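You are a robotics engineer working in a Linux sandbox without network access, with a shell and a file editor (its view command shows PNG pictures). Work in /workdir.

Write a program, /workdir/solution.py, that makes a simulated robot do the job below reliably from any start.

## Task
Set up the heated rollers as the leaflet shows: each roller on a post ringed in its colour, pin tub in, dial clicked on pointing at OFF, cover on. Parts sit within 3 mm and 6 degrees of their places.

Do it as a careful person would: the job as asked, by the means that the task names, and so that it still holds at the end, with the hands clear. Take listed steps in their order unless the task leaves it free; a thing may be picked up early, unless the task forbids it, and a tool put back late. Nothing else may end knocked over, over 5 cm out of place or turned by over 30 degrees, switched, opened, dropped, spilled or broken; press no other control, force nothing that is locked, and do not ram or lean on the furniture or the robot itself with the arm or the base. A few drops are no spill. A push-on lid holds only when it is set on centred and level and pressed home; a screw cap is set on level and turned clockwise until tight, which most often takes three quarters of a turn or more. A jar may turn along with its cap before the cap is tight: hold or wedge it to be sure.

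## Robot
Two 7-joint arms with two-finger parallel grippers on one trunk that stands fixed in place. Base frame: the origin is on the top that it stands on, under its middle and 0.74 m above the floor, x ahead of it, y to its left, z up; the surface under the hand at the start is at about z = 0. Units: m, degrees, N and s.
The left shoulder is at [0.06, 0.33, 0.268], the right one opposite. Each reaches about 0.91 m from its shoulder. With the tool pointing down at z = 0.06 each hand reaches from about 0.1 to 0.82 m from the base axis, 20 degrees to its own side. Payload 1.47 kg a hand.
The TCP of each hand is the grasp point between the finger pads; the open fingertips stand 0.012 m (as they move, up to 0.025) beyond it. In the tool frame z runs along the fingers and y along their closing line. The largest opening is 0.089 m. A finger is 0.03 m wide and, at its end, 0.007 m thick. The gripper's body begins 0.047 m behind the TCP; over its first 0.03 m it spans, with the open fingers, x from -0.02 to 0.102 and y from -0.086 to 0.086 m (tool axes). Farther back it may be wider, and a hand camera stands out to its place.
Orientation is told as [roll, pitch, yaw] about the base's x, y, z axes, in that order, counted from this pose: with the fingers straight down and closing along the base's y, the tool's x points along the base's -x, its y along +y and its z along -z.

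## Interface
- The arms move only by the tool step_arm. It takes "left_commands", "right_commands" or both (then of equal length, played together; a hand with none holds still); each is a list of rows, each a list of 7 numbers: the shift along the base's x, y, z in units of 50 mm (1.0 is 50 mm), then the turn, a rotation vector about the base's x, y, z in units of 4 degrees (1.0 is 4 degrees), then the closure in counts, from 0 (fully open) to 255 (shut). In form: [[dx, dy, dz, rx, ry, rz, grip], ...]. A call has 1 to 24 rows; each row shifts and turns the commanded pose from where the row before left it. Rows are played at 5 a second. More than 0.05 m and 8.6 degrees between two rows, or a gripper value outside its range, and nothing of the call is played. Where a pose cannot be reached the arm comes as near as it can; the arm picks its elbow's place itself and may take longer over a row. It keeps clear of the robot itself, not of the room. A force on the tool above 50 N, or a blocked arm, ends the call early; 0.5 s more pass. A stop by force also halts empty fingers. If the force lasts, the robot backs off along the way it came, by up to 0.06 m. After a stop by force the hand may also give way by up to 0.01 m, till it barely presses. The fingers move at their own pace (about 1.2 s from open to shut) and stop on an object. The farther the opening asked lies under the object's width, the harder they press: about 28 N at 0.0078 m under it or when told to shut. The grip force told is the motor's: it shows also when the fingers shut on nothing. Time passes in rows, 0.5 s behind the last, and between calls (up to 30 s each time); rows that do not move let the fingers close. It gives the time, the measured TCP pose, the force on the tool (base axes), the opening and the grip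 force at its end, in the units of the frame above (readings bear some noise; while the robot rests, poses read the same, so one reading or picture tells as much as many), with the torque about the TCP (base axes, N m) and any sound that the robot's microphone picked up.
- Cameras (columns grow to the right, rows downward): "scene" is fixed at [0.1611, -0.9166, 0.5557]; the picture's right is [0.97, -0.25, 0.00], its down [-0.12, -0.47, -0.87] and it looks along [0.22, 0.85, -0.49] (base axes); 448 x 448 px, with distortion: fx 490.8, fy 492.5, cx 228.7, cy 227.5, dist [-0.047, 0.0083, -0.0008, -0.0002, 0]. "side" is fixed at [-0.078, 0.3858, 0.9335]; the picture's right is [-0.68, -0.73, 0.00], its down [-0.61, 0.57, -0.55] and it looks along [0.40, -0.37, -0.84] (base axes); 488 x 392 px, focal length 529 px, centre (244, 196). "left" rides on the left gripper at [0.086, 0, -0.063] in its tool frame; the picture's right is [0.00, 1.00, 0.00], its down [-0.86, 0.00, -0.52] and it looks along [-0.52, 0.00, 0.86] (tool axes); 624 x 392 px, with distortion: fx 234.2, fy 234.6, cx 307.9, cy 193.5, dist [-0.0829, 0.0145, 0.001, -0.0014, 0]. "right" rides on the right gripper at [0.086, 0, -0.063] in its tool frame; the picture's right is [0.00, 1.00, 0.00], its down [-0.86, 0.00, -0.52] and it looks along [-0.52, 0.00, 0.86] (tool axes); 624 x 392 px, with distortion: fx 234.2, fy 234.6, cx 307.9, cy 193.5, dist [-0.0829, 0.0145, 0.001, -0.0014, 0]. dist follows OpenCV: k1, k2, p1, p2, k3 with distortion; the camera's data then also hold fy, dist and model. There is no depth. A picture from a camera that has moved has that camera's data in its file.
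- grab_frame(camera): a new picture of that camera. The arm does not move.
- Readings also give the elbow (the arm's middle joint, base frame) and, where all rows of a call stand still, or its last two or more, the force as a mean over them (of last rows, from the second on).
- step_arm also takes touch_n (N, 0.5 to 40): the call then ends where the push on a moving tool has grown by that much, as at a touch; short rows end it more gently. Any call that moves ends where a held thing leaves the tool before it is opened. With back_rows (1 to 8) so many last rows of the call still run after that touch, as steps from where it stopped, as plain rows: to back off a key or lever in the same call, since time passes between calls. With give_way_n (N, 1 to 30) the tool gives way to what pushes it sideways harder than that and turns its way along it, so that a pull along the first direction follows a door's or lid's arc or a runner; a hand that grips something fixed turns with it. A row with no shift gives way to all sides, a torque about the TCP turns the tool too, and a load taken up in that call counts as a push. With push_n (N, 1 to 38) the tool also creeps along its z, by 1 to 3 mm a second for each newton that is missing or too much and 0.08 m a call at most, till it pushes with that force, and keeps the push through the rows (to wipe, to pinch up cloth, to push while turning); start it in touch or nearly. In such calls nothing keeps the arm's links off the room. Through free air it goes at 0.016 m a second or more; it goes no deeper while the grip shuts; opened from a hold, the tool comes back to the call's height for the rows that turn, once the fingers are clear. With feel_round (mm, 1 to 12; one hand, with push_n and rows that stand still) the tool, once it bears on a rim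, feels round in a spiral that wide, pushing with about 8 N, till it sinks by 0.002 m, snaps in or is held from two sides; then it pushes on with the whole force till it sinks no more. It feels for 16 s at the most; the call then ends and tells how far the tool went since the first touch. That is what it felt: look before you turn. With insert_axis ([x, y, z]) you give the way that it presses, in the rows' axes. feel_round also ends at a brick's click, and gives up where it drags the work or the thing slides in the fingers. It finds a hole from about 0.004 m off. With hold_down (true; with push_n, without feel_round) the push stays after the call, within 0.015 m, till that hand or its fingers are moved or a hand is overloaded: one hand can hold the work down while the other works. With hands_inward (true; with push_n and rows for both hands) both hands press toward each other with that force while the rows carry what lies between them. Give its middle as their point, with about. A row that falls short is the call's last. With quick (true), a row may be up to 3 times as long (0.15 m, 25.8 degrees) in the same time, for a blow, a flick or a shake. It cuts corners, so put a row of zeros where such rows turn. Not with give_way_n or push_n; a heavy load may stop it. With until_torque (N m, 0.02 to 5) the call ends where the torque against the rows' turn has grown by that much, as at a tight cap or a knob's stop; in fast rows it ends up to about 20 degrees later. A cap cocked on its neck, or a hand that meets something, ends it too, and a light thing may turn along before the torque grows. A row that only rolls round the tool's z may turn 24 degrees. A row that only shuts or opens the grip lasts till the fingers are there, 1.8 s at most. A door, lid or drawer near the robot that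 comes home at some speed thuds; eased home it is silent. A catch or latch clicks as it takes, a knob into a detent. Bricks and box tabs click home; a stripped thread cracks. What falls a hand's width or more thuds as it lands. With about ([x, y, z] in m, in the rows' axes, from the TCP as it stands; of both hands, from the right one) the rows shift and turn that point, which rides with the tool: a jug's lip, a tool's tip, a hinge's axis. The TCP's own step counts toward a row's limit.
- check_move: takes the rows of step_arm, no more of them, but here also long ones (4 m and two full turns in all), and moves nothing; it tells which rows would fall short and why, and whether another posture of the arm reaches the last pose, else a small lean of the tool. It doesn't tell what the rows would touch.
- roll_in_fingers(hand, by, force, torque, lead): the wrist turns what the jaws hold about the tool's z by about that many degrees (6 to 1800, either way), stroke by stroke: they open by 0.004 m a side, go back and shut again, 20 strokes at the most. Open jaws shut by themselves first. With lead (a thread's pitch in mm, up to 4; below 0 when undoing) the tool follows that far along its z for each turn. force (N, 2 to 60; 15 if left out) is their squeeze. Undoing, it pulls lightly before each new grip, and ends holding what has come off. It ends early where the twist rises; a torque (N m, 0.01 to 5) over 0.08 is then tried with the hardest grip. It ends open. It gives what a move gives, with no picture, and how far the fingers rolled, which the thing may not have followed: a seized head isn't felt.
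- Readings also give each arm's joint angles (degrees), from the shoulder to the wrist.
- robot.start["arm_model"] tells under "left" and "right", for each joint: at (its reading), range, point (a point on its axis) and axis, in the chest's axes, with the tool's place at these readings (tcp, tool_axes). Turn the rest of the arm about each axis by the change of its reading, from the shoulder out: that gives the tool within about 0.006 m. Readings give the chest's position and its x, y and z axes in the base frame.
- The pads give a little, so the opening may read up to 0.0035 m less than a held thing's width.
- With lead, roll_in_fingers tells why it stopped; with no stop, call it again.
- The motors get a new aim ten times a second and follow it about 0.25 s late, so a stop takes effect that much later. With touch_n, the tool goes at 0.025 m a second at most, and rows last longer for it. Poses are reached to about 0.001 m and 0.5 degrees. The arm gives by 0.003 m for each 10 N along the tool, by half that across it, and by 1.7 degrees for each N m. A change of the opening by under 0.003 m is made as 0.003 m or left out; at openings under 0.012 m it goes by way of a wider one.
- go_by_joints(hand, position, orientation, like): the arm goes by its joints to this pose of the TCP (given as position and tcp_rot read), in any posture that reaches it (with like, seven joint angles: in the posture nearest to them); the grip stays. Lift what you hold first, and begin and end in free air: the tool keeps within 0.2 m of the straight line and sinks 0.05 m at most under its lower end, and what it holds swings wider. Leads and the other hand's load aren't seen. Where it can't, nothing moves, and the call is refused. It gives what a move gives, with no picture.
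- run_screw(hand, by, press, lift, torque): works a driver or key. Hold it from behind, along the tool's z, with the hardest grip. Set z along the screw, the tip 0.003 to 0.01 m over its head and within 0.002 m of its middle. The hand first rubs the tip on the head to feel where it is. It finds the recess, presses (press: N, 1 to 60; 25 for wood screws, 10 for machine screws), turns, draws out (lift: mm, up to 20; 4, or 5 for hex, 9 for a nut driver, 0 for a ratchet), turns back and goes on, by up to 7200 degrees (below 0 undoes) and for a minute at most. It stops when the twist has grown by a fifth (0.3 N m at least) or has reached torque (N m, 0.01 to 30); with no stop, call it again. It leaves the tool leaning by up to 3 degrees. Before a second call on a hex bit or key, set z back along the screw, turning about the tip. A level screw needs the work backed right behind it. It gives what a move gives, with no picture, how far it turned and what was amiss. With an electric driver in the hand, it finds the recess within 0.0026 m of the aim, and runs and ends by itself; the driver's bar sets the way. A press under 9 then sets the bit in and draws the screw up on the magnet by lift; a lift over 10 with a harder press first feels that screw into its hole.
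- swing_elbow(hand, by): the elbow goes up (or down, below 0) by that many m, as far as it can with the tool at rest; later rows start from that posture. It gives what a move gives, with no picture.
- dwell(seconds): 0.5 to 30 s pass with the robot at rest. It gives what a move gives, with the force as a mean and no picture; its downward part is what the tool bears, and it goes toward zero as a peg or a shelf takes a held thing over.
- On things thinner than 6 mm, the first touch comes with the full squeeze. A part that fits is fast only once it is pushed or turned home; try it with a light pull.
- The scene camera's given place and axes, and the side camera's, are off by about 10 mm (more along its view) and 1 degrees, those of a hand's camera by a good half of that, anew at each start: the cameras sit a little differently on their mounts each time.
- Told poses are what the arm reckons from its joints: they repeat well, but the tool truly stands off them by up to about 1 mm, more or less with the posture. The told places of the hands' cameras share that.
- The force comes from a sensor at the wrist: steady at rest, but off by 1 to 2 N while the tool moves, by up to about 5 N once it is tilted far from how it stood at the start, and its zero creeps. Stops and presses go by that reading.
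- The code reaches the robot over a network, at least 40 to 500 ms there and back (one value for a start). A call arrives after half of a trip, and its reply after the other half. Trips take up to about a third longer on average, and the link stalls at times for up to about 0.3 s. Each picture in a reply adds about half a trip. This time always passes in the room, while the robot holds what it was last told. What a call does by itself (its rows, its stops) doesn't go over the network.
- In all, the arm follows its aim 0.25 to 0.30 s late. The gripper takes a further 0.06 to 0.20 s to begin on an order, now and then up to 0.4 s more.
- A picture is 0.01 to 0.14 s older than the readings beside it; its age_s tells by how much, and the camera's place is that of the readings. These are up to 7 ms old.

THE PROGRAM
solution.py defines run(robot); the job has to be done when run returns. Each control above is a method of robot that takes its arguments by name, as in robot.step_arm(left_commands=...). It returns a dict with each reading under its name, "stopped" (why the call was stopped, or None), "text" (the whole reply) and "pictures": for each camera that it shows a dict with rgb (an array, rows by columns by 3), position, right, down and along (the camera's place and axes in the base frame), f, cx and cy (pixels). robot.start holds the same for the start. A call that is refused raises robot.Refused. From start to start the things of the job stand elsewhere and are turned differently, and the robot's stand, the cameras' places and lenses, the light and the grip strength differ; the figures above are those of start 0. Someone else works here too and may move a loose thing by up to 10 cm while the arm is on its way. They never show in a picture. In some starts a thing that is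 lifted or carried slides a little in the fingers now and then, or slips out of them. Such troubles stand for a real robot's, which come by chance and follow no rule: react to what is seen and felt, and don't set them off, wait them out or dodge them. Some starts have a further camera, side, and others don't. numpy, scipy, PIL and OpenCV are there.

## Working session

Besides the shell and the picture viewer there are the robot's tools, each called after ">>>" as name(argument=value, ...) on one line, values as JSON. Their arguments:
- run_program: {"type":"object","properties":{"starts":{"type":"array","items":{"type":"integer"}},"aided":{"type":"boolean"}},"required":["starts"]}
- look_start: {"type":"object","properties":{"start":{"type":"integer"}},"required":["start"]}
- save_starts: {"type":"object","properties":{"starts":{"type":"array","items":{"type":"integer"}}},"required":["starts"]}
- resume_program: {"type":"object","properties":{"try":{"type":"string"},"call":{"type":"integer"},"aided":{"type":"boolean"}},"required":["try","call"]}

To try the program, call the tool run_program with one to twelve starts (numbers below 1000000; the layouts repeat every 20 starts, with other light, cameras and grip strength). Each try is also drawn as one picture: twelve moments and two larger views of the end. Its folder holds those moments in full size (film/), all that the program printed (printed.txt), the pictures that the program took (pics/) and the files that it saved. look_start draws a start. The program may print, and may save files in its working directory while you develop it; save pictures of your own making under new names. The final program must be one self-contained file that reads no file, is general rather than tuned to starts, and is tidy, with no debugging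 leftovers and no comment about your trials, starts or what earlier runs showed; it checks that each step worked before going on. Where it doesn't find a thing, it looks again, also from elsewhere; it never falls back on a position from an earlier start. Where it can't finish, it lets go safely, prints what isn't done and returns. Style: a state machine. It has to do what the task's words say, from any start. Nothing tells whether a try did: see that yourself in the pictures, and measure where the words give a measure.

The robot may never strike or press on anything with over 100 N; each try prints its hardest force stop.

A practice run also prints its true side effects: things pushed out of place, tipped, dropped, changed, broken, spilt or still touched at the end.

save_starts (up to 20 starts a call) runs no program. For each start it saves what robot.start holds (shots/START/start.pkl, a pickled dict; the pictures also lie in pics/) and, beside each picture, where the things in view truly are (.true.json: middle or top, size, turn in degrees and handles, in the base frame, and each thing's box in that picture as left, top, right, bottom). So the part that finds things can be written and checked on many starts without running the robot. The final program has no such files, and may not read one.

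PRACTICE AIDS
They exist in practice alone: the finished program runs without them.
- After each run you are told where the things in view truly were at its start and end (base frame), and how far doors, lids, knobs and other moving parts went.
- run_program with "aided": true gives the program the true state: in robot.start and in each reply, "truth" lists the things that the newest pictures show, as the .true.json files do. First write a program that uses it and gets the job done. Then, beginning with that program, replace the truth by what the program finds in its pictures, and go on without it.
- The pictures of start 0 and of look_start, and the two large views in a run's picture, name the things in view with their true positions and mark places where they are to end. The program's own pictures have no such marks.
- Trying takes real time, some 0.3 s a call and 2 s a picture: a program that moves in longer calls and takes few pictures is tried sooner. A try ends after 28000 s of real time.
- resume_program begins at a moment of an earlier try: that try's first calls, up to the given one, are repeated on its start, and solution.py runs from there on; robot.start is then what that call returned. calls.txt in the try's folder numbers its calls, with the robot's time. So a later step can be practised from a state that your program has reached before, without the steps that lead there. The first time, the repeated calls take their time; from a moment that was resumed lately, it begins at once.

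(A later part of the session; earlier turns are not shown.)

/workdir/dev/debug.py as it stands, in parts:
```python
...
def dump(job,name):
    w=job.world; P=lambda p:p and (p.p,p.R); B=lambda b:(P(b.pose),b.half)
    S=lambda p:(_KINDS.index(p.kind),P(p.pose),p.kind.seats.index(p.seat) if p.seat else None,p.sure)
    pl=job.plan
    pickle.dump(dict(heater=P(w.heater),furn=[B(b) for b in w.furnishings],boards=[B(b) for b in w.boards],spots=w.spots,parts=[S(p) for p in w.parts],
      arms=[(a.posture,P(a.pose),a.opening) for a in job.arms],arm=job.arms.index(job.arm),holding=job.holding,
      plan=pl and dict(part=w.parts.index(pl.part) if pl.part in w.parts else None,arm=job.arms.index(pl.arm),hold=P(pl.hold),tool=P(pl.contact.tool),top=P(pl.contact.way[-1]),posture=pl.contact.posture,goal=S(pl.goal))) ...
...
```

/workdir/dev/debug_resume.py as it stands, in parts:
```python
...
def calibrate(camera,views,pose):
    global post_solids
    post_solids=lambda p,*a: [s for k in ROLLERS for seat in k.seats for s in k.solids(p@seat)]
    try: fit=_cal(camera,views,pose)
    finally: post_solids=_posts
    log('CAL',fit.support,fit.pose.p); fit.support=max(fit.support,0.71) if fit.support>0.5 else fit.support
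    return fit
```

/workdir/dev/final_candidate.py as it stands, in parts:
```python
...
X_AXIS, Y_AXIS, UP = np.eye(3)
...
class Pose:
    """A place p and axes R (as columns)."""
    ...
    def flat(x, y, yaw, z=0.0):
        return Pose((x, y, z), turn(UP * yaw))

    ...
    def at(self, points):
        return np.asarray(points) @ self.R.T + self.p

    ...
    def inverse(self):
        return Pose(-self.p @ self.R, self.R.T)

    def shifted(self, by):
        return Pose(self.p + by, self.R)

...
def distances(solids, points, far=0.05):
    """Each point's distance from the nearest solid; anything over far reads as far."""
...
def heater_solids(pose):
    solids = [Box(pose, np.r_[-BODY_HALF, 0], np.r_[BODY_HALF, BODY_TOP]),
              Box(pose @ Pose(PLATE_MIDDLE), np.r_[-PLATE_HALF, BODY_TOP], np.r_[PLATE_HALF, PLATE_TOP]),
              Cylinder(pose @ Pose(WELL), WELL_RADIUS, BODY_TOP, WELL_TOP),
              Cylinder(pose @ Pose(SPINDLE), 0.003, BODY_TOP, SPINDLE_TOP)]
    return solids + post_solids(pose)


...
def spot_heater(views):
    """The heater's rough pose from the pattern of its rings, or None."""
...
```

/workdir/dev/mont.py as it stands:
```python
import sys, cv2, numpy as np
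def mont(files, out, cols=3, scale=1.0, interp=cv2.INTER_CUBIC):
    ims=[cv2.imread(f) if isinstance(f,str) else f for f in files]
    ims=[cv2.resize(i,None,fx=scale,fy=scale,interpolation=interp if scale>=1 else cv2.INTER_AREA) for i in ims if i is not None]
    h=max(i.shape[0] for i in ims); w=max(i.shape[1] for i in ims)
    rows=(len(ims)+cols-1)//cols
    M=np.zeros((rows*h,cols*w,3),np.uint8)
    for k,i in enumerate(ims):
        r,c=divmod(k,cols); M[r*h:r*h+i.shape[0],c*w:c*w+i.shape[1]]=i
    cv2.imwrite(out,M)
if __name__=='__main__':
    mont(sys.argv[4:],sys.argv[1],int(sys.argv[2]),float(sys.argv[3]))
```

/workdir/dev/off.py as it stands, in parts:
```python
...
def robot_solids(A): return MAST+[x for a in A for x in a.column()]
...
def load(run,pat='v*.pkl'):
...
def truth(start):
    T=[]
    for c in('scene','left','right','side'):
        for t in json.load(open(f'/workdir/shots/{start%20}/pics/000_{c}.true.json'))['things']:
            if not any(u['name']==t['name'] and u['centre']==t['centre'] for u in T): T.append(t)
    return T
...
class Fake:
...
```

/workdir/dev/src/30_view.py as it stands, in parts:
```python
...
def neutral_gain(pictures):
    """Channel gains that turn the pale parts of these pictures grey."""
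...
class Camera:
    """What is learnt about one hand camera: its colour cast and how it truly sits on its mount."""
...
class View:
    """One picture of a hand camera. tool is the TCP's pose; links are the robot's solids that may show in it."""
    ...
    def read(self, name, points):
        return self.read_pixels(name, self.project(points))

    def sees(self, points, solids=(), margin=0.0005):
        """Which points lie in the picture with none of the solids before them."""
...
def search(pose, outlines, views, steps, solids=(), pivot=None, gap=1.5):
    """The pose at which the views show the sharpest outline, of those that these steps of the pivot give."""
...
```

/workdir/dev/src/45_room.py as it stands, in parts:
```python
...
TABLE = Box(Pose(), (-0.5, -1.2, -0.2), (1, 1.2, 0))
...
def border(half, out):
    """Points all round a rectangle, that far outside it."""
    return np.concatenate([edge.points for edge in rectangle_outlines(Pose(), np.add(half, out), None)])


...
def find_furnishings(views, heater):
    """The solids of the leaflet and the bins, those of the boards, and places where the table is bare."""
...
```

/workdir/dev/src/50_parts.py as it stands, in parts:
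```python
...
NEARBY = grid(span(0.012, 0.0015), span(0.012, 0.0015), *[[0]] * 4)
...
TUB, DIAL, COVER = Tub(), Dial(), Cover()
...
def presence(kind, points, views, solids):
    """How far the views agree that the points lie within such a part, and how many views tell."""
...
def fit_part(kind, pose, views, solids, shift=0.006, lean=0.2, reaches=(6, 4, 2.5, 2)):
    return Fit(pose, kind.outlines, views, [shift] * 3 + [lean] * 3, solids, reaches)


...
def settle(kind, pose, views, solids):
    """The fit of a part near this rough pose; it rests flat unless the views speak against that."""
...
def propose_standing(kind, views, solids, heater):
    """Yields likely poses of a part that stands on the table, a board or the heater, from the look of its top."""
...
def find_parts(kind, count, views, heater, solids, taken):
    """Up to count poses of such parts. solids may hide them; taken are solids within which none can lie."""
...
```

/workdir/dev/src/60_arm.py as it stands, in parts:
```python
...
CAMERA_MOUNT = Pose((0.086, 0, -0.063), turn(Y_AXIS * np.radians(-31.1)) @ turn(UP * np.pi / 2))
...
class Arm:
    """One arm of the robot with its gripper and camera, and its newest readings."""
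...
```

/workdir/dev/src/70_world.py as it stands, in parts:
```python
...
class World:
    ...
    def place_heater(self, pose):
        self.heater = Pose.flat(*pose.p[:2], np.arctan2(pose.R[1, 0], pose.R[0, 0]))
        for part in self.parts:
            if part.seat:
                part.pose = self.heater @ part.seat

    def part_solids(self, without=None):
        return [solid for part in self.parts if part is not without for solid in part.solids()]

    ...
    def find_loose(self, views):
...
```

```bash
cd /workdir; cat runs/034_start3067/pics/504_right.json; echo; cat dev/src/30_view.py; sed -n '/^class Chart/,/^def /p' dev/src/45_room.py
```

```text
{"position": [0.3735, 0.0097, 0.4599], "right": [-0.0056, -0.9998, 0.0212], "down": [-0.9909, 0.0084, 0.1344], "along": [-0.1346, -0.0202, -0.9907], "f": 234.2, "cx": 307.9, "cy": 193.5, "fy": 234.6, "dist": [-0.0829, 0.0145, 0.001, -0.0014, 0], "model": "radial", "age_s": 0.025}
# ---------------------------------------------------------------- pictures

# Each colour's hue with its spread, and the saturations from which it counts at all and in full; glare pales some.
HUES = {"pink": (336, 19, 0.18, 0.30), "purple": (266, 24, 0.22, 0.34), "teal": (181, 24, 0.20, 0.32),
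        "yellow": (45, 10, 0.54, 0.66), "wood": (29, 13, 0.19, 0.31), "blue": (220, 15, 0.49, 0.61)}
GLARE_HUES = {"pink": (320, 30, 0.07, 0.13), "purple": (268, 16, 0.16, 0.23)}
LEVELS = 160


def ramp(value, low, high):
    return np.clip((value - low) / (high - low), 0, 1)


def neutral_gain(pictures):
    """Channel gains that turn the pale parts of these pictures grey."""
    pixels = np.concatenate([picture["rgb"][::3, ::3].reshape(-1, 3) for picture in pictures]) / 255
    top = pixels.max(1)
    pale = pixels[(top > 0.5) & (top < 0.98) & (top - pixels.min(1) < 0.25 * top)]
    if len(pale) < 100:
        return np.ones(3)
    return 1 / np.median(pale / pale.mean(1, keepdims=True), axis=0)


class Camera:
    """What is learnt about one hand camera: its colour cast and how it truly sits on its mount."""

    def __init__(self, gain):
        self.gain = gain
        self.correction = np.zeros(6)
        self.calibrated = False


class View:
    """One picture of a hand camera. tool is the TCP's pose; links are the robot's solids that may show in it."""

    def __init__(self, picture, camera, tool, opening, links=()):
        self.camera, self.tool, self.opening, self.links = camera, tool, opening, links
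        self.rgb = np.ascontiguousarray(picture["rgb"], np.uint8)
        axes = np.c_[picture["right"], picture["down"], picture["along"]]
        self.told = Pose(picture["position"], Rotation.from_matrix(axes).as_matrix())
        self.focal = np.array([picture["f"], picture.get("fy", picture["f"])], float)
        self.centre = np.array([picture["cx"], picture["cy"]], float)
        self.dist = np.array(picture.get("dist", np.zeros(5)), float)
        self.size = np.array(self.rgb.shape[1::-1])
        self.cache = {}

    def eye(self, correction=None):
        correction = self.camera.correction if correction is None else correction
        return self.told @ Pose(correction[:3], turn(correction[3:]))

    def project(self, points, eye=None):
        q = (eye or self.eye()).local(points)
        depth = np.maximum(q[..., 2], 1e-3)
        x, y = q[..., 0] / depth, q[..., 1] / depth
        k1, k2, p1, p2, k3 = self.dist
        r = np.minimum(x * x + y * y, 4.0)
        bend = 1 + r * (k1 + r * (k2 + r * k3))
        return np.stack([x * bend + 2 * p1 * x * y + p2 * (r + 2 * x * x),
                         y * bend + p1 * (r + 2 * y * y) + 2 * p2 * x * y], -1) * self.focal + self.centre

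    def on_level(self, pixels, z):
        """Where the pixels' lines of sight meet the height z."""
        matrix = np.array([[self.focal[0], 0, self.centre[0]], [0, self.focal[1], self.centre[1]], [0, 0, 1]])
        plain = cv2.undistortPoints(np.array(pixels, float).reshape(-1, 1, 2), matrix, self.dist).reshape(-1, 2)
        eye = self.eye()
        rays = np.c_[plain, np.ones(len(plain))] @ eye.R.T
        return eye.p + rays * ((z - eye.p[2]) / np.minimum(rays[:, 2], -1e-3))[:, None]

    def channel(self, name):
        """The picture of one quality of the pixels, in LEVELS steps to 1."""
        if name not in self.cache:
            self.cache[name] = np.uint8(np.clip(self.compute(name) * LEVELS + 0.5, 0, 255))
        return self.cache[name]

    def compute(self, name):
        if name == "roller":
            return np.max([self.channel(colour) for colour in ("pink", "purple", "teal")], 0) / LEVELS
        if name == "black":
            dark = cv2.morphologyEx(self.channel("dark"), cv2.MORPH_CLOSE, np.ones((5, 5)))
            return ramp(cv2.morphologyEx(dark, cv2.MORPH_TOPHAT, np.ones((51, 51))) / LEVELS, 0.1, 0.25)
        if name == "spark":
            return cv2.morphologyEx(self.channel("white"), cv2.MORPH_TOPHAT, np.ones((7, 7))) / LEVELS
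        colours = cv2.GaussianBlur(self.rgb * np.float32(self.camera.gain / 255), (0, 0), 0.7)
        hue, saturation, value = cv2.split(cv2.cvtColor(colours, cv2.COLOR_RGB2HSV))
        if name == "white":
            return value * (1 - saturation)
        if name == "dark":
            return -0.5 * np.log((value + 0.06) / 1.2)
        if name == "grey":
            return ramp(saturation, 0.36, 0.26) * ramp(value, 0.1, 0.16)
        if name == "pale":
            return ramp(saturation, 0.36, 0.26) * ramp(value, 0.55, 0.7)

        def likeness(middle, spread, least, most):
            off = np.abs((hue - middle + 180) % 360 - 180)
            return ramp(off, spread + 4, spread - 4) * ramp(saturation, least, most)

        plain = likeness(*HUES[name]) * ramp(value, 0.05, 0.10)
        return np.maximum(plain, likeness(*GLARE_HUES[name]) * ramp(value, 0.72, 0.84)) if name in GLARE_HUES else plain

    def free(self):
        """255 where the picture is neither hidden by the robot nor at its border."""
        key = ("free", self.camera.calibrated)
        if key not in self.cache:
            rows, columns = self.size[::-1] // 8
            ground = self.on_level(grid(np.arange(rows), np.arange(columns))[:, ::-1] * 8 + 3.5, 0)
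            hidden = np.zeros(len(ground), bool)
            for link in self.links:
                hidden |= crosses(link, ground, self.eye().p, 0)
            mask = cv2.resize(np.uint8(~hidden).reshape(rows, columns), tuple(self.size), 0, 0, 0, cv2.INTER_NEAREST)
            for solid in finger_solids(self.opening) + PALM_SOLIDS:
                pixels = np.clip(self.project(self.tool.at(solid.corners())), -2000, 2000)
                cv2.fillConvexPoly(mask, cv2.convexHull(np.round(pixels).astype(np.int32)), 0)
            width = 5 if self.camera.calibrated else 41
            mask = cv2.erode(mask, np.ones((width, width), np.uint8))
            mask[:3], mask[-3:], mask[:, :3], mask[:, -3:] = 0, 0, 0, 0
            self.cache[key] = mask * 255
        return self.cache[key]

    def is_free(self, pixels):
        return sample(self.free(), pixels) > 252

    def read_pixels(self, name, pixels):
        """A channel's values at these pixels; with "colour", their red, green and blue."""
        if name == "colour":
            return sample(self.rgb, pixels) * (self.camera.gain / 255)
        return sample(self.channel(name), pixels) / np.float32(LEVELS)

    def read(self, name, points):
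        return self.read_pixels(name, self.project(points))

    def sees(self, points, solids=(), margin=0.0005):
        """Which points lie in the picture with none of the solids before them."""
        seen = self.is_free(self.project(points))
        eye = self.eye().p
        for solid in solids:
            index = np.flatnonzero(seen)
            if len(index):
                seen[index] = ~crosses(solid, points[index], eye, margin)
        return seen


def crosses(solid, points, eye, margin):
    """Whether the lines from the points to the eye pass through the solid."""
    start, end = solid.pose.local(points), solid.pose.local(eye)
    along = end - start
    along[np.abs(along) < 1e-9] = 1e-9
    round_solid = isinstance(solid, Cylinder)
    half = (solid.half[[0, 0, 1]] if round_solid else solid.half) + margin
    first, second = (-half - start) / along, (half - start) / along
    enter, leave = np.minimum(first, second).max(1), np.maximum(first, second).min(1)
    if round_solid:
        a, b = (along[:, :2] ** 2).sum(1), (along[:, :2] * start[:, :2]).sum(1)
        root = np.sqrt(np.maximum(b * b - a * ((start[:, :2] ** 2).sum(1) - half[0] ** 2), 0))
        enter, leave = np.maximum(enter, (-b - root) / a), np.minimum(leave, (-b + root) / a)
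    return np.maximum(enter, 0.002 / np.linalg.norm(along, axis=1)) < np.minimum(leave, 1)


def sample(image, pixels):
    flat = np.clip(pixels.reshape(-1, 2), -9, 9999).astype(np.float32)
    count = len(flat)
    flat = np.concatenate([flat, np.zeros((1024 - count % 1024, 2), np.float32)]).reshape(-1, 1024, 2)
    values = cv2.remap(image, flat, None, cv2.INTER_LINEAR, borderMode=cv2.BORDER_REPLICATE)
    return values.reshape((-1,) + image.shape[2:])[:count].reshape(pixels.shape[:-1] + image.shape[2:])


class Outline:
    """Points on a thing's edge in its own frame, with the edge's direction, the way out of it,
    and the channel that is higher inside than outside; with "colour", any change across the edge counts."""

    def __init__(self, points, tangents, outward, channel):
        self.points, self.channel = points, channel
        self.tangents = np.broadcast_to(tangents, points.shape)
        self.outward = np.broadcast_to(outward, points.shape)


def disc_outline(centre, radius, channel, count=24):
    ring = circle(count)
    return Outline(centre + ring * radius, np.cross(UP, ring), ring, channel)


def line_outline(start, end, outward, channel, count):
    share = np.linspace(0.06, 0.94, count)[:, None]
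    return Outline(start + share * (end - start), unit(end - start), np.array(outward, float), channel)


def cylinder_outlines(eye, radius, low, high, channel, ends=(True, True), bevel=0.001):
    """The silhouette of a cylinder on the z axis as seen from eye."""
    ring = circle(28)
    facing, distance = ring @ eye > radius, np.hypot(eye[0], eye[1])
    outlines = []
    for z, sign, wanted in ((low, -1, ends[0]), (high, 1, ends[1])):
        rim = ring[facing != (sign * (eye[2] - z) > 0)]
        if wanted:
            from_side = np.abs(rim @ eye - radius)[:, None] > abs(eye[2] - z)
            points = rim * radius + UP * z - bevel * np.where(from_side, rim, sign * UP)
            outlines.append(Outline(points, np.cross(UP, rim), rim + sign * UP, channel))
    if distance > radius * 1.05:
        for sign in (-1, 1):
            side = turn(UP * sign * np.arccos(radius / distance)) @ unit([eye[0], eye[1], 0])
            count = int(np.clip((high - low) / 0.005, 3, 12))
            outlines.append(line_outline(side * radius + UP * low, side * radius + UP * high, side, channel, count))
    return outlines


def end_outlines(eye, radius, z, sign):
    """The edge between a cylinder's wall and its end at height z, if that end faces the eye."""
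    ring = circle(28)[circle(28) @ eye > radius]
    facing = sign * (eye[2] - z) > 0.01 and len(ring)
    return [Outline(ring * radius + UP * z, np.cross(UP, ring), ring, "colour")] if facing else []


def box_outlines(eye, low, high, channel, spacing=0.004):
    """The silhouette of an upright box as seen from eye."""
    bounds = np.array([low, high], float)
    outlines = []
    for i, j, k in ((0, 1, 2), (1, 2, 0), (2, 0, 1)):
        for side_i, side_j in grid((0, 1), (0, 1)):
            outward, start = np.zeros(3), bounds[0].copy()
            outward[[i, j]] = 2 * side_i - 1, 2 * side_j - 1
            start[[i, j]] = bounds[side_i, i], bounds[side_j, j]
            facing = (eye - start) * outward > 0
            if facing[i] != facing[j]:
                end = start.copy()
                end[k] = bounds[1, k]
                outlines.append(line_outline(start, end, outward, channel, int((end[k] - start[k]) / spacing) + 1))
    return outlines


def rectangle_outlines(frame, half, channel):
    """The edges of a rectangle that lies in the frame's x-y plane."""
    outlines = []
    for i, sign in grid((0, 1), (-1, 1)):
        outward, along = frame.R[:, i] * sign, frame.R[:, 1 - i] * half[1 - i]
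        middle = frame.p + outward * half[i]
        outlines.append(line_outline(middle - along, middle + along, outward, channel, 24))
    return outlines


class Silhouette:
    """The points of a thing's outlines that a view should show, with their pixels and the way out across them."""

    def __init__(self, view, pose, outlines, solids=()):
        self.view = view
        points, tangents, outward = (np.concatenate([getattr(o, name) for o in outlines])
                                     for name in ("points", "tangents", "outward"))
        seen = view.sees(pose.at(points), solids)
        self.points = points[seen]
        self.channels = np.repeat([o.channel for o in outlines], [len(o.points) for o in outlines])[seen]
        self.least = np.where(np.isin(self.channels, list(HUES)), 0.35, 0.07)
        probes = pose.at([points, points + 1e-4 * tangents, points + 1e-4 * outward])
        self.pixels, ahead, beyond = view.project(probes)[:, seen]
        self.normals = unit((ahead - self.pixels)[:, ::-1] * (1, -1))
        self.normals *= np.where(((beyond - self.pixels) * self.normals).sum(1) < 0, -1, 1)[:, None]

    def drop(self, pixels, gap):
        """How much each point's channel falls across its row of pixels, from gap inside to gap outside."""
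        drop, out = np.zeros(pixels.shape[:2]), gap * self.normals[:, None]
        for name in np.unique(self.channels):
            own = self.channels == name
            inside, outside = self.view.read_pixels(name, np.array([pixels[own] - out[own], pixels[own] + out[own]]))
            if name == "colour":
                drop[own] = np.linalg.norm(inside - outside, axis=2) / np.sqrt((inside + outside).sum(2) + 0.5)
            else:
                drop[own] = inside - outside
        return drop

    def contrast(self, points, gap):
        """How sharp the outline is in the picture, for each of several places of its points."""
        drop = self.drop(self.view.project(points).transpose(1, 0, 2), gap)
        return np.clip(drop / (2.5 * self.least[:, None]), -0.5, 1).sum(0)


def search(pose, outlines, views, steps, solids=(), pivot=None, gap=1.5):
    """The pose at which the views show the sharpest outline, of those that these steps of the pivot give."""
    frame = pose @ (pivot or Pose(R=pose.R.T))
    turns, scores = turn(steps[:, 3:]), -0.01 * np.linalg.norm(steps, axis=1)
    for view in views:
        silhouette = Silhouette(view, pose, outlines(pose.local(view.eye().p)), solids)
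        points = frame.local(pose.at(silhouette.points))
        scores += silhouette.contrast(frame.at(points @ turns.transpose(0, 2, 1) + steps[:, None, :3]), gap)
    best = scores.argmax()
    return frame @ Pose(steps[best, :3], turns[best]) @ frame.inverse() @ pose


def span(half, step):
    return np.arange(-half, half + step / 2, step)


class Edges:
    """Where a view shows the edges that a thing at this pose should have, searched within reach pixels."""

    def __init__(self, view, pose, outlines, reach, solids=()):
        silhouette = Silhouette(view, pose, outlines, solids)
        points, pixels, normals = silhouette.points, silhouette.pixels, silhouette.normals
        self.view, self.expected = view, len(points)

        offsets = span(reach, 0.5)
        drop = sum(silhouette.drop(pixels[:, None] + offsets[:, None] * normals[:, None], gap) for gap in (1, 1.5))
        best = np.argmax(drop * (1 - 0.4 * (offsets / reach) ** 2), 1)
        strong = drop[np.arange(len(best)), best] / 2 > silhouette.least

        # The colour's change across the edge, summed up, places it to a fraction of a pixel.
        found = offsets[best]
        for _ in range(2):
            across = found[:, None] + span(2.25, 0.5)
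            colours = view.read_pixels("colour", pixels[:, None] + across[..., None] * normals[:, None])
            outside = colours[:, -2:].mean(1, keepdims=True)
            change = colours[:, :2].mean(1, keepdims=True) - outside
            share = ((colours - outside) * change).sum(2) / ((change ** 2).sum(2) + 1e-6)
            found = found + np.clip(0.5 * share.sum(1) - 2.5, -1, 1)
        good = strong & view.is_free(pixels + (found[:, None] + 1) * normals)
        self.points, self.normals = points[good], normals[good]
        self.targets = ((pixels * normals).sum(1) + found)[good]

    def misfit(self, pose, eye=None):
        return (self.view.project(pose.at(self.points), eye) * self.normals).sum(1) - self.targets


class Fit:
    """A pose drawn onto the edges of several views. support is the share of its outline that they show."""

    def __init__(self, pose, outlines, views, spread, solids=(), reaches=(6, 4, 2.5, 2), pivot=None):
        """spread is how far the pose may be off, along and about the axes of the pivot, a frame on the thing;
        without one, along and about those of the base."""
        pivot = pivot or Pose(R=pose.R.T)
        start = pose @ pivot

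        def prior(step):
            return (start.step_to(pose.nudged(step) @ pivot).reshape(2, 3) @ start.R).ravel() / spread

        for reach in reaches:
            edges = [Edges(view, pose, outlines(pose.local(view.eye().p)), reach, solids) for view in views]
            step = solve_robust(lambda x: np.concatenate([e.misfit(pose.nudged(x)) for e in edges]),
                                np.zeros(6), prior, 0.6 * reach, 3)
            pose = pose.nudged(step)
        self.pose = pose
        self.hits = np.array([(np.abs(e.misfit(pose)) < 1.2).sum() for e in edges])
        self.expected = np.array([e.expected for e in edges])
        self.support = self.hits.sum() / max(self.expected.sum(), 12)
```

```bash
cd /workdir; sed -n '/^class Kind/,/^class Roller/p' dev/src/50_parts.py; sed -n '/^def calibrate/,/^def [a-z]/p' dev/src/40_heater.py; sed -n '/    def look(/,/    def [a-k]/p' dev/src/60_arm.py; cat dev/src/20_gripper.py
```

```text
class Kind:
    """A round part: its size, the colour channel that shows it, and where it belongs on the heater."""

    # In steps of 15 degrees about its axis: where it can be gripped, and which turns leave it looking the same.
    grips, alike = range(24), range(24)
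    yaws, grip_low = [0], 0

    # How far a slide between the pads is searched for: across the fingers, along them, and in degrees.
    # If the part is not found so, a far search is made round each of the swivels.
    slides, swivels = (0.009, 0.009, 18), np.radians(span(90, 15))
    least_support = 0.35

    def __init__(self, name, radius, height, channel, seats):
        self.name, self.radius, self.height, self.channel, self.seats = name, radius, height, channel, seats
        self.width = 2 * radius
        levels = np.linspace(0.004, height - 0.004, 5)
        self.core = np.concatenate([RING[k % 2::2] * radius * 0.6 + UP * z for k, z in enumerate(levels)])

    def solids(self, pose):
        return [Cylinder(pose, self.radius, 0, self.height)]

    def width_in(self, hold):
        """How far apart the part keeps the fingers, with the tool at hold in its frame."""
        return self.height if abs(hold.R[2, 1]) > 0.7 else self.width

    def outlines(self, eye):
        return cylinder_outlines(eye, self.radius, 0, self.height, self.channel)

    def seat_outlines(self, eye):
        """The outlines that still stand out once the part is on the heater."""
        return self.outlines(eye)

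    def held_outlines(self, eye):
        """The outlines as they show from close by, between the fingers."""
        return self.outlines(eye)

    def doubt(self, view, points):
        """How far what the view shows at these points is neither for nor against this part being there."""
        return np.maximum(0, view.read("roller", points) - view.read(self.channel, points)) * 0.85

    def ways_up(self, pose):
        """The poses in which the part fills about the same space."""
        return [pose, pose @ Pose(UP * self.height, turn(X_AXIS * np.pi))]

    def end_patches(self, view, pose, solids, inner, outer):
        """For each end that the view shows well: 1 for the top or -1 for the underside, a weight, and
        the points of two circles on it."""
        eye = view.eye().p
        for sign, z in ((1, self.height), (-1, 0)):
            middle = pose.at(UP * z)
            facing = sign * pose.axis @ unit(eye - middle)
            pixels_per_mm = facing * view.focal[0] * 0.001 / np.linalg.norm(eye - middle)
            circles = pose.at([circle(24) * inner + UP * z, circle(24) * outer + UP * z])
            if pixels_per_mm > 0.25 and view.sees(circles.reshape(-1, 3), solids).mean() > 0.9:
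                yield sign, pixels_per_mm, circles

    def top_pattern(self, chart, views, level):
        """The chart terms that show such a part standing on this level, if its colour alone won't do."""
        return []

    def confirm(self, pose, views, solids):
        return presence(self, pose.at(self.core), views, solids)[0].mean() > 0.7

    def find_mark(self, pose, views, solids):
        """The pose turned about its axis so that x points at the part's mark; None if no mark is seen.
        A part without a mark gets its y level."""
        return pose @ Pose(R=turn(UP * np.arctan2(pose.R[2, 1], pose.R[2, 0])))


class Roller(Kind):
def calibrate(camera, views, pose):
    """Find how the camera sits on its mount from its views of the heater. Gives the heater's fit."""
    spread = np.r_[0.03, 0.03, 0.0003, 0.001, 0.001, 0.2, [0.006] * 3, [0.012] * 3] / 6
    state = np.r_[np.zeros(6), camera.correction]
    posts = post_solids(pose, POST_TOP - 0.006)
    for reach in (14, 10, 7, 4, 2.5, 2):
        now = pose.nudged(state[:6])
        camera.correction = state[6:]
        edges = [Edges(view, now, heater_outlines(now.local(view.eye().p)), reach, posts) for view in views]
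        state = solve_robust(
            lambda x: np.concatenate([e.misfit(pose.nudged(x[:6]), e.view.eye(x[6:])) for e in edges]),
            state, lambda x: x / spread, 0.6 * reach)
        posts = post_solids(pose.nudged(state[:6]), POST_TOP - 0.006)
    camera.correction, camera.calibrated = state[6:], True
    return fit_heater(pose.nudged(state[:6]), views, [1e-4] * 6, reaches=(2,))


    def look(self, solids=()):
        self.stay()
        picture = self.robot.grab_frame(camera=self.side)["pictures"][self.side]
        self.camera = self.camera or Camera(neutral_gain([picture]))
        return View(picture, self.camera, self.pose, self.opening, solids)


def view_poses(eye, target, headings):
    """Tool poses that put the camera at eye, looking at target, with the picture's top toward each heading."""
    along = unit(np.subtract(target, eye))
    poses = []
    for heading in headings:
        right = unit(np.cross(along, [np.cos(heading), np.sin(heading), 0]))
        poses.append(Pose(eye, np.c_[right, np.cross(along, right), along]) @ CAMERA_MOUNT.inverse())
    return poses


# ---------------------------------------------------------------- the gripper's shape

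FULL_OPENING = 0.089
TOOL_DOWN = np.diag([-1.0, 1.0, -1.0])
KNUCKLE_LENGTH = 0.055


def knuckle_angle(opening):
    return np.arcsin((opening / 2 - 0.009) / KNUCKLE_LENGTH)


def tip_reach(opening):
    """How far the fingertips stand beyond the TCP."""
    return KNUCKLE_LENGTH * np.cos(knuckle_angle(opening)) - 0.030


def link_bar(start, end, half_width, half_thickness):
    start, end = np.r_[0, start], np.r_[0, end]
    frame = Pose(start, turn_between(UP, unit(end - start)))
    low = np.array([-half_width, -half_thickness, -0.003])
    return Box(frame, low, -low + UP * np.linalg.norm(end - start))


def finger_solids(opening):
    """Both fingers with their links, in the tool frame."""
    y, tip = opening / 2, tip_reach(opening)
    swing = knuckle_angle(opening) + np.radians(40)
    hub = np.array([0.035, -0.091])
    bulge = hub + 0.047 * np.array([np.sin(swing), np.cos(swing)])
    inner, outer = np.array([y + 0.011, tip - 0.046]), np.array([y + 0.026, tip - 0.061])
    one = [Box(Pose(), (-0.016, y, tip - 0.040), (0.016, y + 0.007, tip)),
           Box(Pose(), (-0.008, y + 0.007, tip - 0.045), (0.008, y + 0.0135, tip - 0.009)),
           link_bar(inner, (0.020, -0.076), 0.015, 0.008),
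           link_bar(inner, outer, 0.007, 0.008),
           link_bar(outer, bulge, 0.006, 0.006),
           link_bar(bulge, hub, 0.006, 0.006)]
    other_side = Pose(R=turn(UP * np.pi))
    return one + [Box(other_side @ box.pose, -box.half, box.half) for box in one]


PALM_SOLIDS = [Box(Pose(), (-0.020, -0.038, -0.062), (0.020, 0.038, -0.047)),
               Box(Pose(), (-0.022, -0.052, -0.085), (0.022, 0.052, -0.062)),
               Box(Pose(), (-0.032, -0.052, -0.110), (0.032, 0.052, -0.085))]
WRIST_SOLIDS = [Cylinder(Pose(), 0.043, -0.180, -0.110),
                Box(Pose(), (-0.062, -0.016, -0.135), (-0.030, 0.016, -0.085)),
                Box(Pose(), (0.070, -0.014, -0.082), (0.104, 0.014, -0.047)),
                rod(np.array([0.086, 0, -0.068]), np.array([0.030, 0, -0.135]), 0.007)]


@lru_cache(maxsize=None)
def gripper_skin(opening_mm):
    """Points on the hand, in the tool frame."""
    fingers = finger_solids(opening_mm / 1000)
    tips = [box.skin(0.0055) for box in fingers[0:2] + fingers[6:8]]
    rest = [solid.skin(0.016) for solid in fingers[2:6] + fingers[8:] + PALM_SOLIDS + WRIST_SOLIDS]
    points = np.concatenate(tips + rest)
    return points[distances(PALM_SOLIDS + WRIST_SOLIDS, points) > -0.002]
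```

```bash
cd /workdir/dev; nproc; cat > clean.py <<'E'
from off import *
from PIL import Image
def pics(run):
    ps=sorted(glob.glob(f'/workdir/runs/{run}/pics/*.png'), key=lambda p:int(os.path.basename(p).split('_')[0]))
    return [p for p in ps if not os.path.basename(p).startswith('000')]
def view_of(p,cams,opening=0.089,links=()):
    d=json.load(open(p[:-4]+'.json')); d['rgb']=np.array(Image.open(p).convert('RGB')); side=p[:-4].split('_')[-1]
    if side not in cams: cams[side]=Camera(neutral_gain([d]))
    v=View(d,cams[side],Pose(),opening,links); v.tool=v.told@CAMERA_MOUNT.inverse(); v.side=side; v.name=os.path.basename(p); return v
def first_survey(run):
    cams={}; r=Fake(int(run.split('start')[1])); A=[Arm(r,s) for s in('left','right')]
    V=[view_of(p,cams,links=robot_solids(A)) for p in pics(run)[:18]]
    f=f'/workdir/dev/cal4_{run}.pkl'
    if os.path.exists(f): c=pickle.load(open(f,'rb'))
    else:
        c={}
        for side in('right','left'):
            W=[v for v in V if v.side==side]
            fit=calibrate(cams[side],W[:5],spot_heater(W[:5])); fit=calibrate(cams[side],W,fit.pose)
            c[side]=(cams[side].correction,fit.pose.p,fit.pose.R)
        pickle.dump(c,open(f,'wb'))
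    for s in cams: cams[s].correction=c[s][0]; cams[s].calibrated=True
    w=World(); w.place_heater(Pose(*c['left'][1:]))
    return V,w,cams
E
cat > t80.py <<'E'
from clean import *
run='034_start3067'
V,w,cams=first_survey(run)
print([v.name for v in V])
w.find_loose(V)
for p in w.parts: print(p.kind.name,p.pose.p,round(p.pose.tilt))
print([t for t in truth(3067) if 'cover' in t['name']])
fixed=w.furnishings+heater_solids(w.heater)
for pose in propose_standing(COVER,V,fixed,w.heater):
    around=fixed+w.part_solids(next((p for p in w.parts if p.kind is COVER),None))
    p=search(pose,COVER.outlines,V,NEARBY,around); p=fit_part(COVER,p,V,around,0.003,0.05,(5,4,3)).pose
    fit=settle(COVER,p,V,around)
    print(pose.p,fit.pose.p,'support %.2f'%fit.support,(fit.hits>=8).sum(),'presence %.2f'%presence(COVER,fit.pose.at(COVER.core),V,fixed)[0].mean(),distances(around+[TABLE],fit.pose.at(COVER.core)).min())
E
python t80.py
```

```text
2
['007_right.png', '011_right.png', '014_right.png', '018_right.png', '022_right.png', '026_right.png', '029_right.png', '033_right.png', '036_right.png', '041_left.png', '045_left.png', '048_left.png', '052_left.png', '056_left.png', '060_left.png', '063_left.png', '067_left.png', '070_left.png']
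FOUND [('pink', [0.423, 0.449, 0.008], 0, np.True_), ('pink', [0.341, 0.317, 0.008], 0, np.True_), ('pink', [0.274, 0.434, 0.008], 0, np.True_), ('purp', [0.259, 0.383, 0.008], 0, np.True_), ('purp', [0.428, 0.229, 0.008], 0, np.True_), ('purp', [0.126, 0.251, -0.0], 0, np.False_), ('purp', [0.43, 0.394, 0.008], 0, np.True_), ('teal', [0.347, 0.272, 0.008], 0, np.True_), ('teal', [0.399, 0.332, 0.008], 0, np.True_), ('teal', [0.341, 0.449, 0.008], 0, np.True_), ('teal', [0.351, 0.387, 0.008], 0, np.True_), ('pin ', [0.218, -0.187, 0.009], 21, np.True_), ('dial', [0.26, -0.364, 0.008], 0, np.True_), ('cove', [0.4, -0.302, 0.008], 0, True)]
pink roller [0.4227 0.4488 0.0079] 0
pink roller [0.3405 0.3173 0.008 ] 0
pink roller [0.2741 0.4341 0.008 ] 0
purple roller [0.259 0.383 0.008] 0
purple roller [0.4275 0.2292 0.008 ] 0
purple roller [ 0.1259  0.2505 -0.    ] 0
purple roller [0.4297 0.394  0.008 ] 0
teal roller [0.3465 0.2723 0.008 ] 0
teal roller [0.3988 0.3322 0.008 ] 0
teal roller [0.3408 0.449  0.0079] 0
teal roller [0.3508 0.3872 0.008 ] 0
pin tub [ 0.2177 -0.1865  0.0086] 21
dial [ 0.2603 -0.3645  0.008 ] 0
cover [ 0.3997 -0.3016  0.008 ] 0
[{'name': 'roller cover', 'centre': [0.399, -0.301, 0.065], 'size': [0.24, 0.19, 0.113], 'yaw': -90.0, 'tilt': 0, 'foot_top_z': [0.008, 0.121], 'box': [188, 274, 372, 447]}]
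[ 0.403  -0.307   0.0056] [ 0.3997 -0.3016  0.008 ] support 0.86 9 presence 0.72 0.05
[ 0.397  -0.28    0.0056] [ 0.3997 -0.3016  0.008 ] support 0.86 9 presence 0.72 0.05
[ 0.577  -0.139   0.0056] [ 0.583  -0.144  -0.0237] support 0.26 3 presence 0.12 -0.009635987339044666
[0.412  0.44   0.0056] [ 0.4185  0.4477 -0.    ] support 0.14 3 presence 0.52 0.017068166086944676
[0.586  0.281  0.0056] [ 0.6012  0.2859 -0.    ] support 0.15 0 presence 0.75 0.0026677458721089953
[0.496  0.2    0.0056] [0.4947 0.2011 0.008 ] support 0.15 4 presence 0.88 0.03880978624414657
[ 0.244 -0.037  0.044] [ 0.2574 -0.0399  0.042 ] support 0.16 5 presence 0.65 0.03916027073519425
[ 0.271 -0.076  0.044] [ 0.2603 -0.0655  0.0438] support 0.16 5 presence 0.50 0.05
[ 0.214 -0.037  0.044] [ 0.2216 -0.0322  0.0403] support 0.17 7 presence 0.65 0.03758982938877397
[ 0.271 -0.037  0.044] [ 0.2651 -0.0338  0.0402] support 0.20 9 presence 0.64 0.037935203727277954
[ 0.22  -0.076  0.044] [ 0.206  -0.075   0.0434] support 0.10 3 presence 0.42 0.05
```

```bash
cd /workdir/dev; cat > t81.py <<'E'
from clean import *
import off
def cands(V,w,tc):
    fixed=w.furnishings+heater_solids(w.heater); out=[]
    for pose in propose_standing(COVER,V,fixed,w.heater):
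        around=fixed
        p=search(pose,COVER.outlines,V,NEARBY,around); p=fit_part(COVER,p,V,around,0.003,0.05,(5,4,3)).pose
        fit=settle(COVER,p,V,around); core=fit.pose.at(COVER.core); ring=fit.pose.at(border(COVER.HANDLE_HIGH[:2],0.016)*(1,1,0)+UP*0.104) if 0 else None
        out.append((np.linalg.norm(fit.pose.p[:2]-tc)<0.01,fit.support,int((fit.hits>=8).sum()),presence(COVER,core,V,fixed)[0].mean()))
    return out
runs=sorted(os.path.basename(p) for k in ('028','030','034') for p in glob.glob(f'/workdir/runs/{k}_start*'))
for run in runs[int(sys.argv[1])::2]:
    V,w,cams=first_survey(run); w.furnishings=find_furnishings(V,w.heater)[0]
    tc=[t for t in truth(int(run.split('start')[1])) if 'cover' in t['name']][0]['centre'][:2]
    c=cands(V,w,tc); T=[x for x in c if x[0]]; F=[x for x in c if not x[0]]
    print(run,'bright %.2f'%np.mean([np.percentile(v.rgb.max(2),90)/255 for v in V]),'TRUE',['%.2f %d %.2f'%x[1:] for x in T[:1]],'FALSE',['%.2f %d %.2f'%x[1:] for x in sorted(F,key=lambda x:-x[1])[:2]],flush=True)
E
(OMP_NUM_THREADS=1 python t81.py 0 > o1.txt 2>&1 &) ; OMP_NUM_THREADS=1 timeout 560 python t81.py 1 > o2.txt 2>&1; sleep 5; sort o1.txt o2.txt
```

```text
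028_start1000 bright 0.85 TRUE ['0.83 9 0.96'] FALSE ['0.14 1 0.42', '0.13 7 0.46']
028_start1021 bright 0.84 TRUE ['0.88 11 0.99'] FALSE ['0.25 3 0.53', '0.18 7 0.68']
028_start1042 bright 0.91 TRUE ['0.87 10 1.00'] FALSE ['0.24 2 0.76', '0.20 4 0.27']
028_start1063 bright 0.94 TRUE ['0.92 6 0.99'] FALSE ['0.52 4 0.98', '0.29 5 0.43']
028_start1085 bright 0.97 TRUE ['0.93 9 1.00'] FALSE ['0.31 4 0.50', '0.29 4 0.50']
028_start1106 bright 0.92 TRUE ['0.87 9 0.97'] FALSE ['0.40 0 0.00', '0.19 5 0.68']
028_start1127 bright 0.92 TRUE ['0.92 9 1.00'] FALSE ['0.33 2 1.00', '0.27 3 0.07']
028_start1149 bright 0.88 TRUE ['0.89 10 1.00'] FALSE ['0.22 3 0.43', '0.13 5 0.64']
028_start1171 bright 0.87 TRUE ['0.80 9 0.81'] FALSE ['0.67 0 0.00', '0.30 5 0.58']
028_start1193 bright 0.80 TRUE ['0.81 9 0.96'] FALSE ['0.36 0 0.07', '0.18 1 0.73']
028_start1216 bright 0.87 TRUE ['0.87 9 0.92'] FALSE ['0.50 1 0.00', '0.41 1 0.07']
028_start1237 bright 0.95 TRUE ['0.86 9 1.00'] FALSE ['0.25 14 0.78', '0.15 7 0.74']
030_start2004 bright 0.91 TRUE ['0.90 8 1.00'] FALSE ['0.33 0 0.00', '0.26 6 0.50']
030_start2028 bright 0.92 TRUE ['0.88 9 1.00'] FALSE ['0.25 5 0.68', '0.23 9 0.74']
030_start2050 bright 0.95 TRUE ['0.90 9 1.00'] FALSE ['0.53 1 0.49', '0.20 1 0.30']
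030_start2072 bright 0.86 TRUE ['0.92 10 1.00'] FALSE ['0.28 4 0.72', '0.22 10 0.56']
030_start2094 bright 0.93 TRUE ['0.86 9 1.00'] FALSE ['0.26 0 0.14', '0.20 6 0.66']
030_start2115 bright 0.91 TRUE ['0.69 8 0.99'] FALSE ['0.25 13 0.70', '0.20 7 0.45']
030_start2138 bright 0.94 TRUE ['0.87 8 0.96'] FALSE ['0.45 2 0.04', '0.34 5 0.07']
030_start2159 bright 0.89 TRUE ['0.90 9 0.95'] FALSE ['0.21 7 0.86', '0.20 8 0.64']
030_start2171 bright 0.85 TRUE ['0.76 9 0.96'] FALSE ['0.27 8 0.48', '0.23 3 0.46']
030_start2183 bright 0.96 TRUE ['0.83 7 1.00'] FALSE ['0.46 5 0.20', '0.28 4 0.78']
030_start2205 bright 0.91 TRUE ['0.90 9 1.00'] FALSE ['0.35 4 0.07', '0.33 6 0.71']
030_start2221 bright 0.89 TRUE ['0.80 10 0.98'] FALSE ['0.20 10 0.78', '0.19 1 0.50']
034_start3000 bright 0.92 TRUE ['0.87 11 0.99'] FALSE ['0.21 10 0.70', '0.16 5 0.79']
034_start3022 bright 0.93 TRUE ['0.75 10 0.97'] FALSE ['0.23 4 0.69', '0.20 6 0.94']
034_start3046 bright 0.91 TRUE ['0.88 9 0.99'] FALSE ['0.18 6 0.48', '0.17 7 0.68']
034_start3067 bright 0.82 TRUE ['0.87 9 0.72'] FALSE ['0.26 3 0.12', '0.20 5 0.86']
034_start3089 bright 0.87 TRUE ['0.88 11 0.99'] FALSE ['0.51 9 0.91', '0.29 2 0.51']
034_start3113 bright 0.89 TRUE ['0.90 9 0.99'] FALSE ['0.29 11 0.84', '0.25 3 0.56']
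034_start3136 bright 0.90 TRUE ['0.89 11 0.94'] FALSE ['0.23 8 0.95', '0.18 5 0.95']
034_start3157 bright 0.88 TRUE ['0.88 10 1.00'] FALSE ['0.24 0 0.04', '0.18 3 0.79']
034_start3168 bright 0.92 TRUE ['0.88 9 1.00'] FALSE ['0.62 7 0.96', '0.24 5 0.77']
034_start3184 bright 0.92 TRUE ['0.90 9 1.00'] FALSE ['0.19 6 0.76', '0.19 1 0.09']
034_start3225 bright 0.93 TRUE ['0.74 9 1.00'] FALSE ['0.39 2 0.21', '0.26 4 0.77']
```

```bash
cd /workdir/dev; grep -n '"pale"' src/*.py; sed -n '/^class Tub/,/^class Cover/p' src/50_parts.py; cat > t82.py <<'E'
from clean import *
run='034_start3067'
V,w,cams=first_survey(run); w.furnishings=find_furnishings(V,w.heater)[0]
fixed=w.furnishings+heater_solids(w.heater)
pose=Pose.flat(0.3997,-0.3016,np.radians(-90)).shifted(UP*0.008); core=pose.at(COVER.core)
print({k:c.gain for k,c in cams.items()})
for v in V:
    s=v.sees(core,fixed)
    if s.sum():
        c=v.read('colour',core)[s]; val=c.max(1); sat=1-c.min(1)/val
        print(v.name,s.sum(),'val',np.percentile(val,[10,50,90]),'sat',np.percentile(sat,[10,50,90]),'pale %.2f'%v.read('pale',core)[s].mean())
P=pics(run); names=[os.path.basename(p) for p in P]
for a,b in(('504_right.png','543_left.png'),('557_left.png','595_right.png'),('610_right.png','648_left.png')):
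    W=[view_of(p,cams,0.04,V[0].links) for p in P[names.index(a):names.index(b)+1]]
    print(a,len(W),'presence %.2f'%presence(COVER,core,W,fixed)[0].mean(),[p.p for p in find_parts(COVER,1,W,w.heater,fixed,w.furnishings)])
E
python t82.py
```

```text
src/30_view.py:91:        if name == "pale":
src/45_room.py:27:    paper = chart.lay(views, 0.03, "pale") * chart.outside([BACK_WALL], 0.03)
src/50_parts.py:135:        return view.read("pale", points) * 0.95
src/50_parts.py:226:        super().__init__("cover", 0.0088, 0.113, "pale", [Pose(PLATE_MIDDLE + UP * BODY_TOP)])
class Tub(Kind):
    least_support = 0.2
    BODY_RADIUS, LID_LOW = 0.023, 0.042

    def __init__(self):
        super().__init__("pin tub", 0.024, 0.050, "yellow", [Pose(WELL + UP * BODY_TOP, turn(-UP * np.pi / 2))])
        self.mouth = WELL_TOP - BODY_TOP

    def outlines(self, eye):
        return (cylinder_outlines(eye, self.BODY_RADIUS, 0, self.LID_LOW, "yellow", (True, False))
                + cylinder_outlines(eye, self.radius, self.LID_LOW, self.height, "white"))

    def seat_outlines(self, eye):
        return cylinder_outlines(eye, self.radius, self.LID_LOW, self.height, "white", (True, False))[:1]

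    def held_outlines(self, eye):
        """The rims count double, since the sides tell little of how it sits and the label's edges can mimic them."""
        radius, lid_low = self.radius - 0.0007, self.LID_LOW - 0.001
        rims = [cylinder_outlines(eye, radius, 0, lid_low, "colour")[0],
                cylinder_outlines(eye, radius, lid_low, self.height, "white", bevel=0.0005)[0],
                cylinder_outlines(eye, radius, lid_low, self.height, "colour", bevel=0.0005)[1]]
        return 2 * rims + cylinder_outlines(eye, radius, 0.005, 0.025, "colour", (False, False))

    def doubt(self, view, points):
        return view.read("pale", points) * 0.95

    def top_pattern(self, chart, views, level):
        white = chart.lay(views, level + self.height, "white")
        yellow = chart.lay(views, level + 0.01, "yellow", best=True)
        return [(white, np.r_[RING * 0.008, circle(16) * 0.019], 1), (white, circle(24) * 0.036, -1),
                (yellow, circle(16) * 0.018, 0.3)]

    def confirm(self, pose, views, solids):
        wall = np.concatenate([circle(24) * self.BODY_RADIUS + UP * z for z in (0.005, 0.010, 0.016, 0.026, 0.036)])
        for view in views:
            near = pose.at(wall[wall @ unit(pose.local(view.eye().p) * (1, 1, 0)) > 0.5 * self.BODY_RADIUS])
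            if (view.read("yellow", near) * view.sees(near, solids)).sum() > 6:
                return True
        return False

    def top_evidence(self, pose, views, solids):
        """Above 0 if the white lid is where the pose has the top."""
        evidence = 0
        for view in views:
            outward = unit(pose.local(view.eye().p) * (1, 1, 0)) * self.BODY_RADIUS
            bands = pose.at([outward + UP * 0.004, outward + UP * (self.height - 0.004)])
            if view.sees(bands, solids).all():
                evidence += 0.5 * (view.read("yellow", bands) @ (1, -1))
            for sign, weight, circles in self.end_patches(view, pose, solids, 0.005, 0.015):
                evidence += sign * weight * (1 - 2 * view.read("yellow", circles).mean())
        return evidence


class Dial(Kind):
    alike, yaws = [0], np.radians(np.arange(0, 360, 15))
    slides, swivels = (0.008, 0.005, 0), ()
    POINTER = np.outer(np.linspace(0.006, 0.014, 5), X_AXIS)

    def __init__(self):
        pointing = turn_between(X_AXIS, OFF_DIRECTION)
        super().__init__("dial", 0.017, 0.018, "black", [Pose(SPINDLE + UP * BODY_TOP, pointing)])
        self.mouth = SPINDLE_TOP - BODY_TOP

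    def outlines(self, eye):
        return cylinder_outlines(eye, self.radius - 0.0003, 0, self.height, "dark")

    def top_pattern(self, chart, views, level):
        dark, spark = chart.lay(views, level + self.height / 2, "dark"), chart.lay(views, level + self.height, "spark")
        face = np.r_[RING * 0.006, circle(16) * 0.012]
        blank = face[(face[:, 0] < 0.002) | (np.abs(face[:, 1]) > 0.006)]
        return [(dark, blank, 0.5), (dark, circle(24) * 0.028, -0.5), (spark, self.POINTER, 1), (spark, blank, -3),
                (spark, circle(24) * 0.022, -3)]

    def confirm(self, pose, views, solids):
        return (presence(self, pose.at(self.core), views, solids)[0].mean() > 0.55
                and self.top_evidence(pose, views, solids) > 0)

    def top_evidence(self, pose, views, solids):
        """Above 0 if the white pointer is on the end where the pose has the top."""
        evidence = 0
        for view in views:
            for sign, weight, circles in self.end_patches(view, pose, solids, 0.008, 0.012):
                white = view.read("white", circles).mean(0)
                evidence += sign * weight * np.clip((white.max() - np.median(white) - 0.08) / 0.08, -1, 1)
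        return evidence

    def find_mark(self, pose, views, solids):
        face = grid(*[np.arange(-0.0156, 0.0157, 0.0004)] * 2, [self.height])
        face = face[np.hypot(face[:, 0], face[:, 1]) < 0.0145]
        lines = []
        for view in views:
            distance = np.linalg.norm(view.eye().p - pose.p)
            if pose.axis @ (view.eye().p - pose.p) > 0.35 * distance and view.sees(pose.at(face), solids).mean() > 0.8:
                white = view.read("white", pose.at(face))
                white -= np.median(white)
                weights = ramp(white, 0.35 * white.max(), 0.7 * white.max())
                weights *= np.linalg.norm(face - face[white.argmax()], axis=1) < 0.013
                if white.max() > 0.12:
                    sizes, axes = np.linalg.eigh(np.cov(face[:, :2].T, aweights=weights))
                    line = axes[:, 1] * np.sign(axes[:, 1] @ (weights @ face[:, :2]))
                    lines += [line / distance ** 3] * int(sizes[1] > 3 * sizes[0])
        if not lines:
            return None
        x, y = np.sum(lines, 0)
        return pose @ Pose(R=turn(UP * np.arctan2(y, x)))


class Cover(Kind):
{'right': array([0.9534, 0.9869, 1.0627]), 'left': array([0.9683, 0.9972, 1.0321])}
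007_right.png 28 val [0.6682 0.677  0.6859] sat [0.0086 0.0193 0.0326] pale 0.82
026_right.png 28 val [0.741  0.7505 0.7668] sat [0.0088 0.0187 0.0277] pale 0.98
029_right.png 28 val [0.5821 0.602  0.6244] sat [0.0652 0.0898 0.1243] pale 0.34
033_right.png 28 val [0.5261 0.5608 0.5907] sat [0.0598 0.0904 0.137 ] pale 0.10
036_right.png 28 val [0.6319 0.6431 0.6543] sat [0.0212 0.0357 0.0525] pale 0.61
041_left.png 28 val [0.7598 0.805  0.8213] sat [0.0117 0.0226 0.1221] pale 1.00
045_left.png 23 val [0.7936 0.8088 0.8459] sat [0.0152 0.0309 0.0553] pale 1.00
056_left.png 25 val [0.7822 0.8213 0.8484] sat [0.0139 0.0296 0.0941] pale 1.00
504_right.png 13 presence 0.68 []
557_left.png 13 presence 0.69 []
610_right.png 13 presence 0.70 []
```

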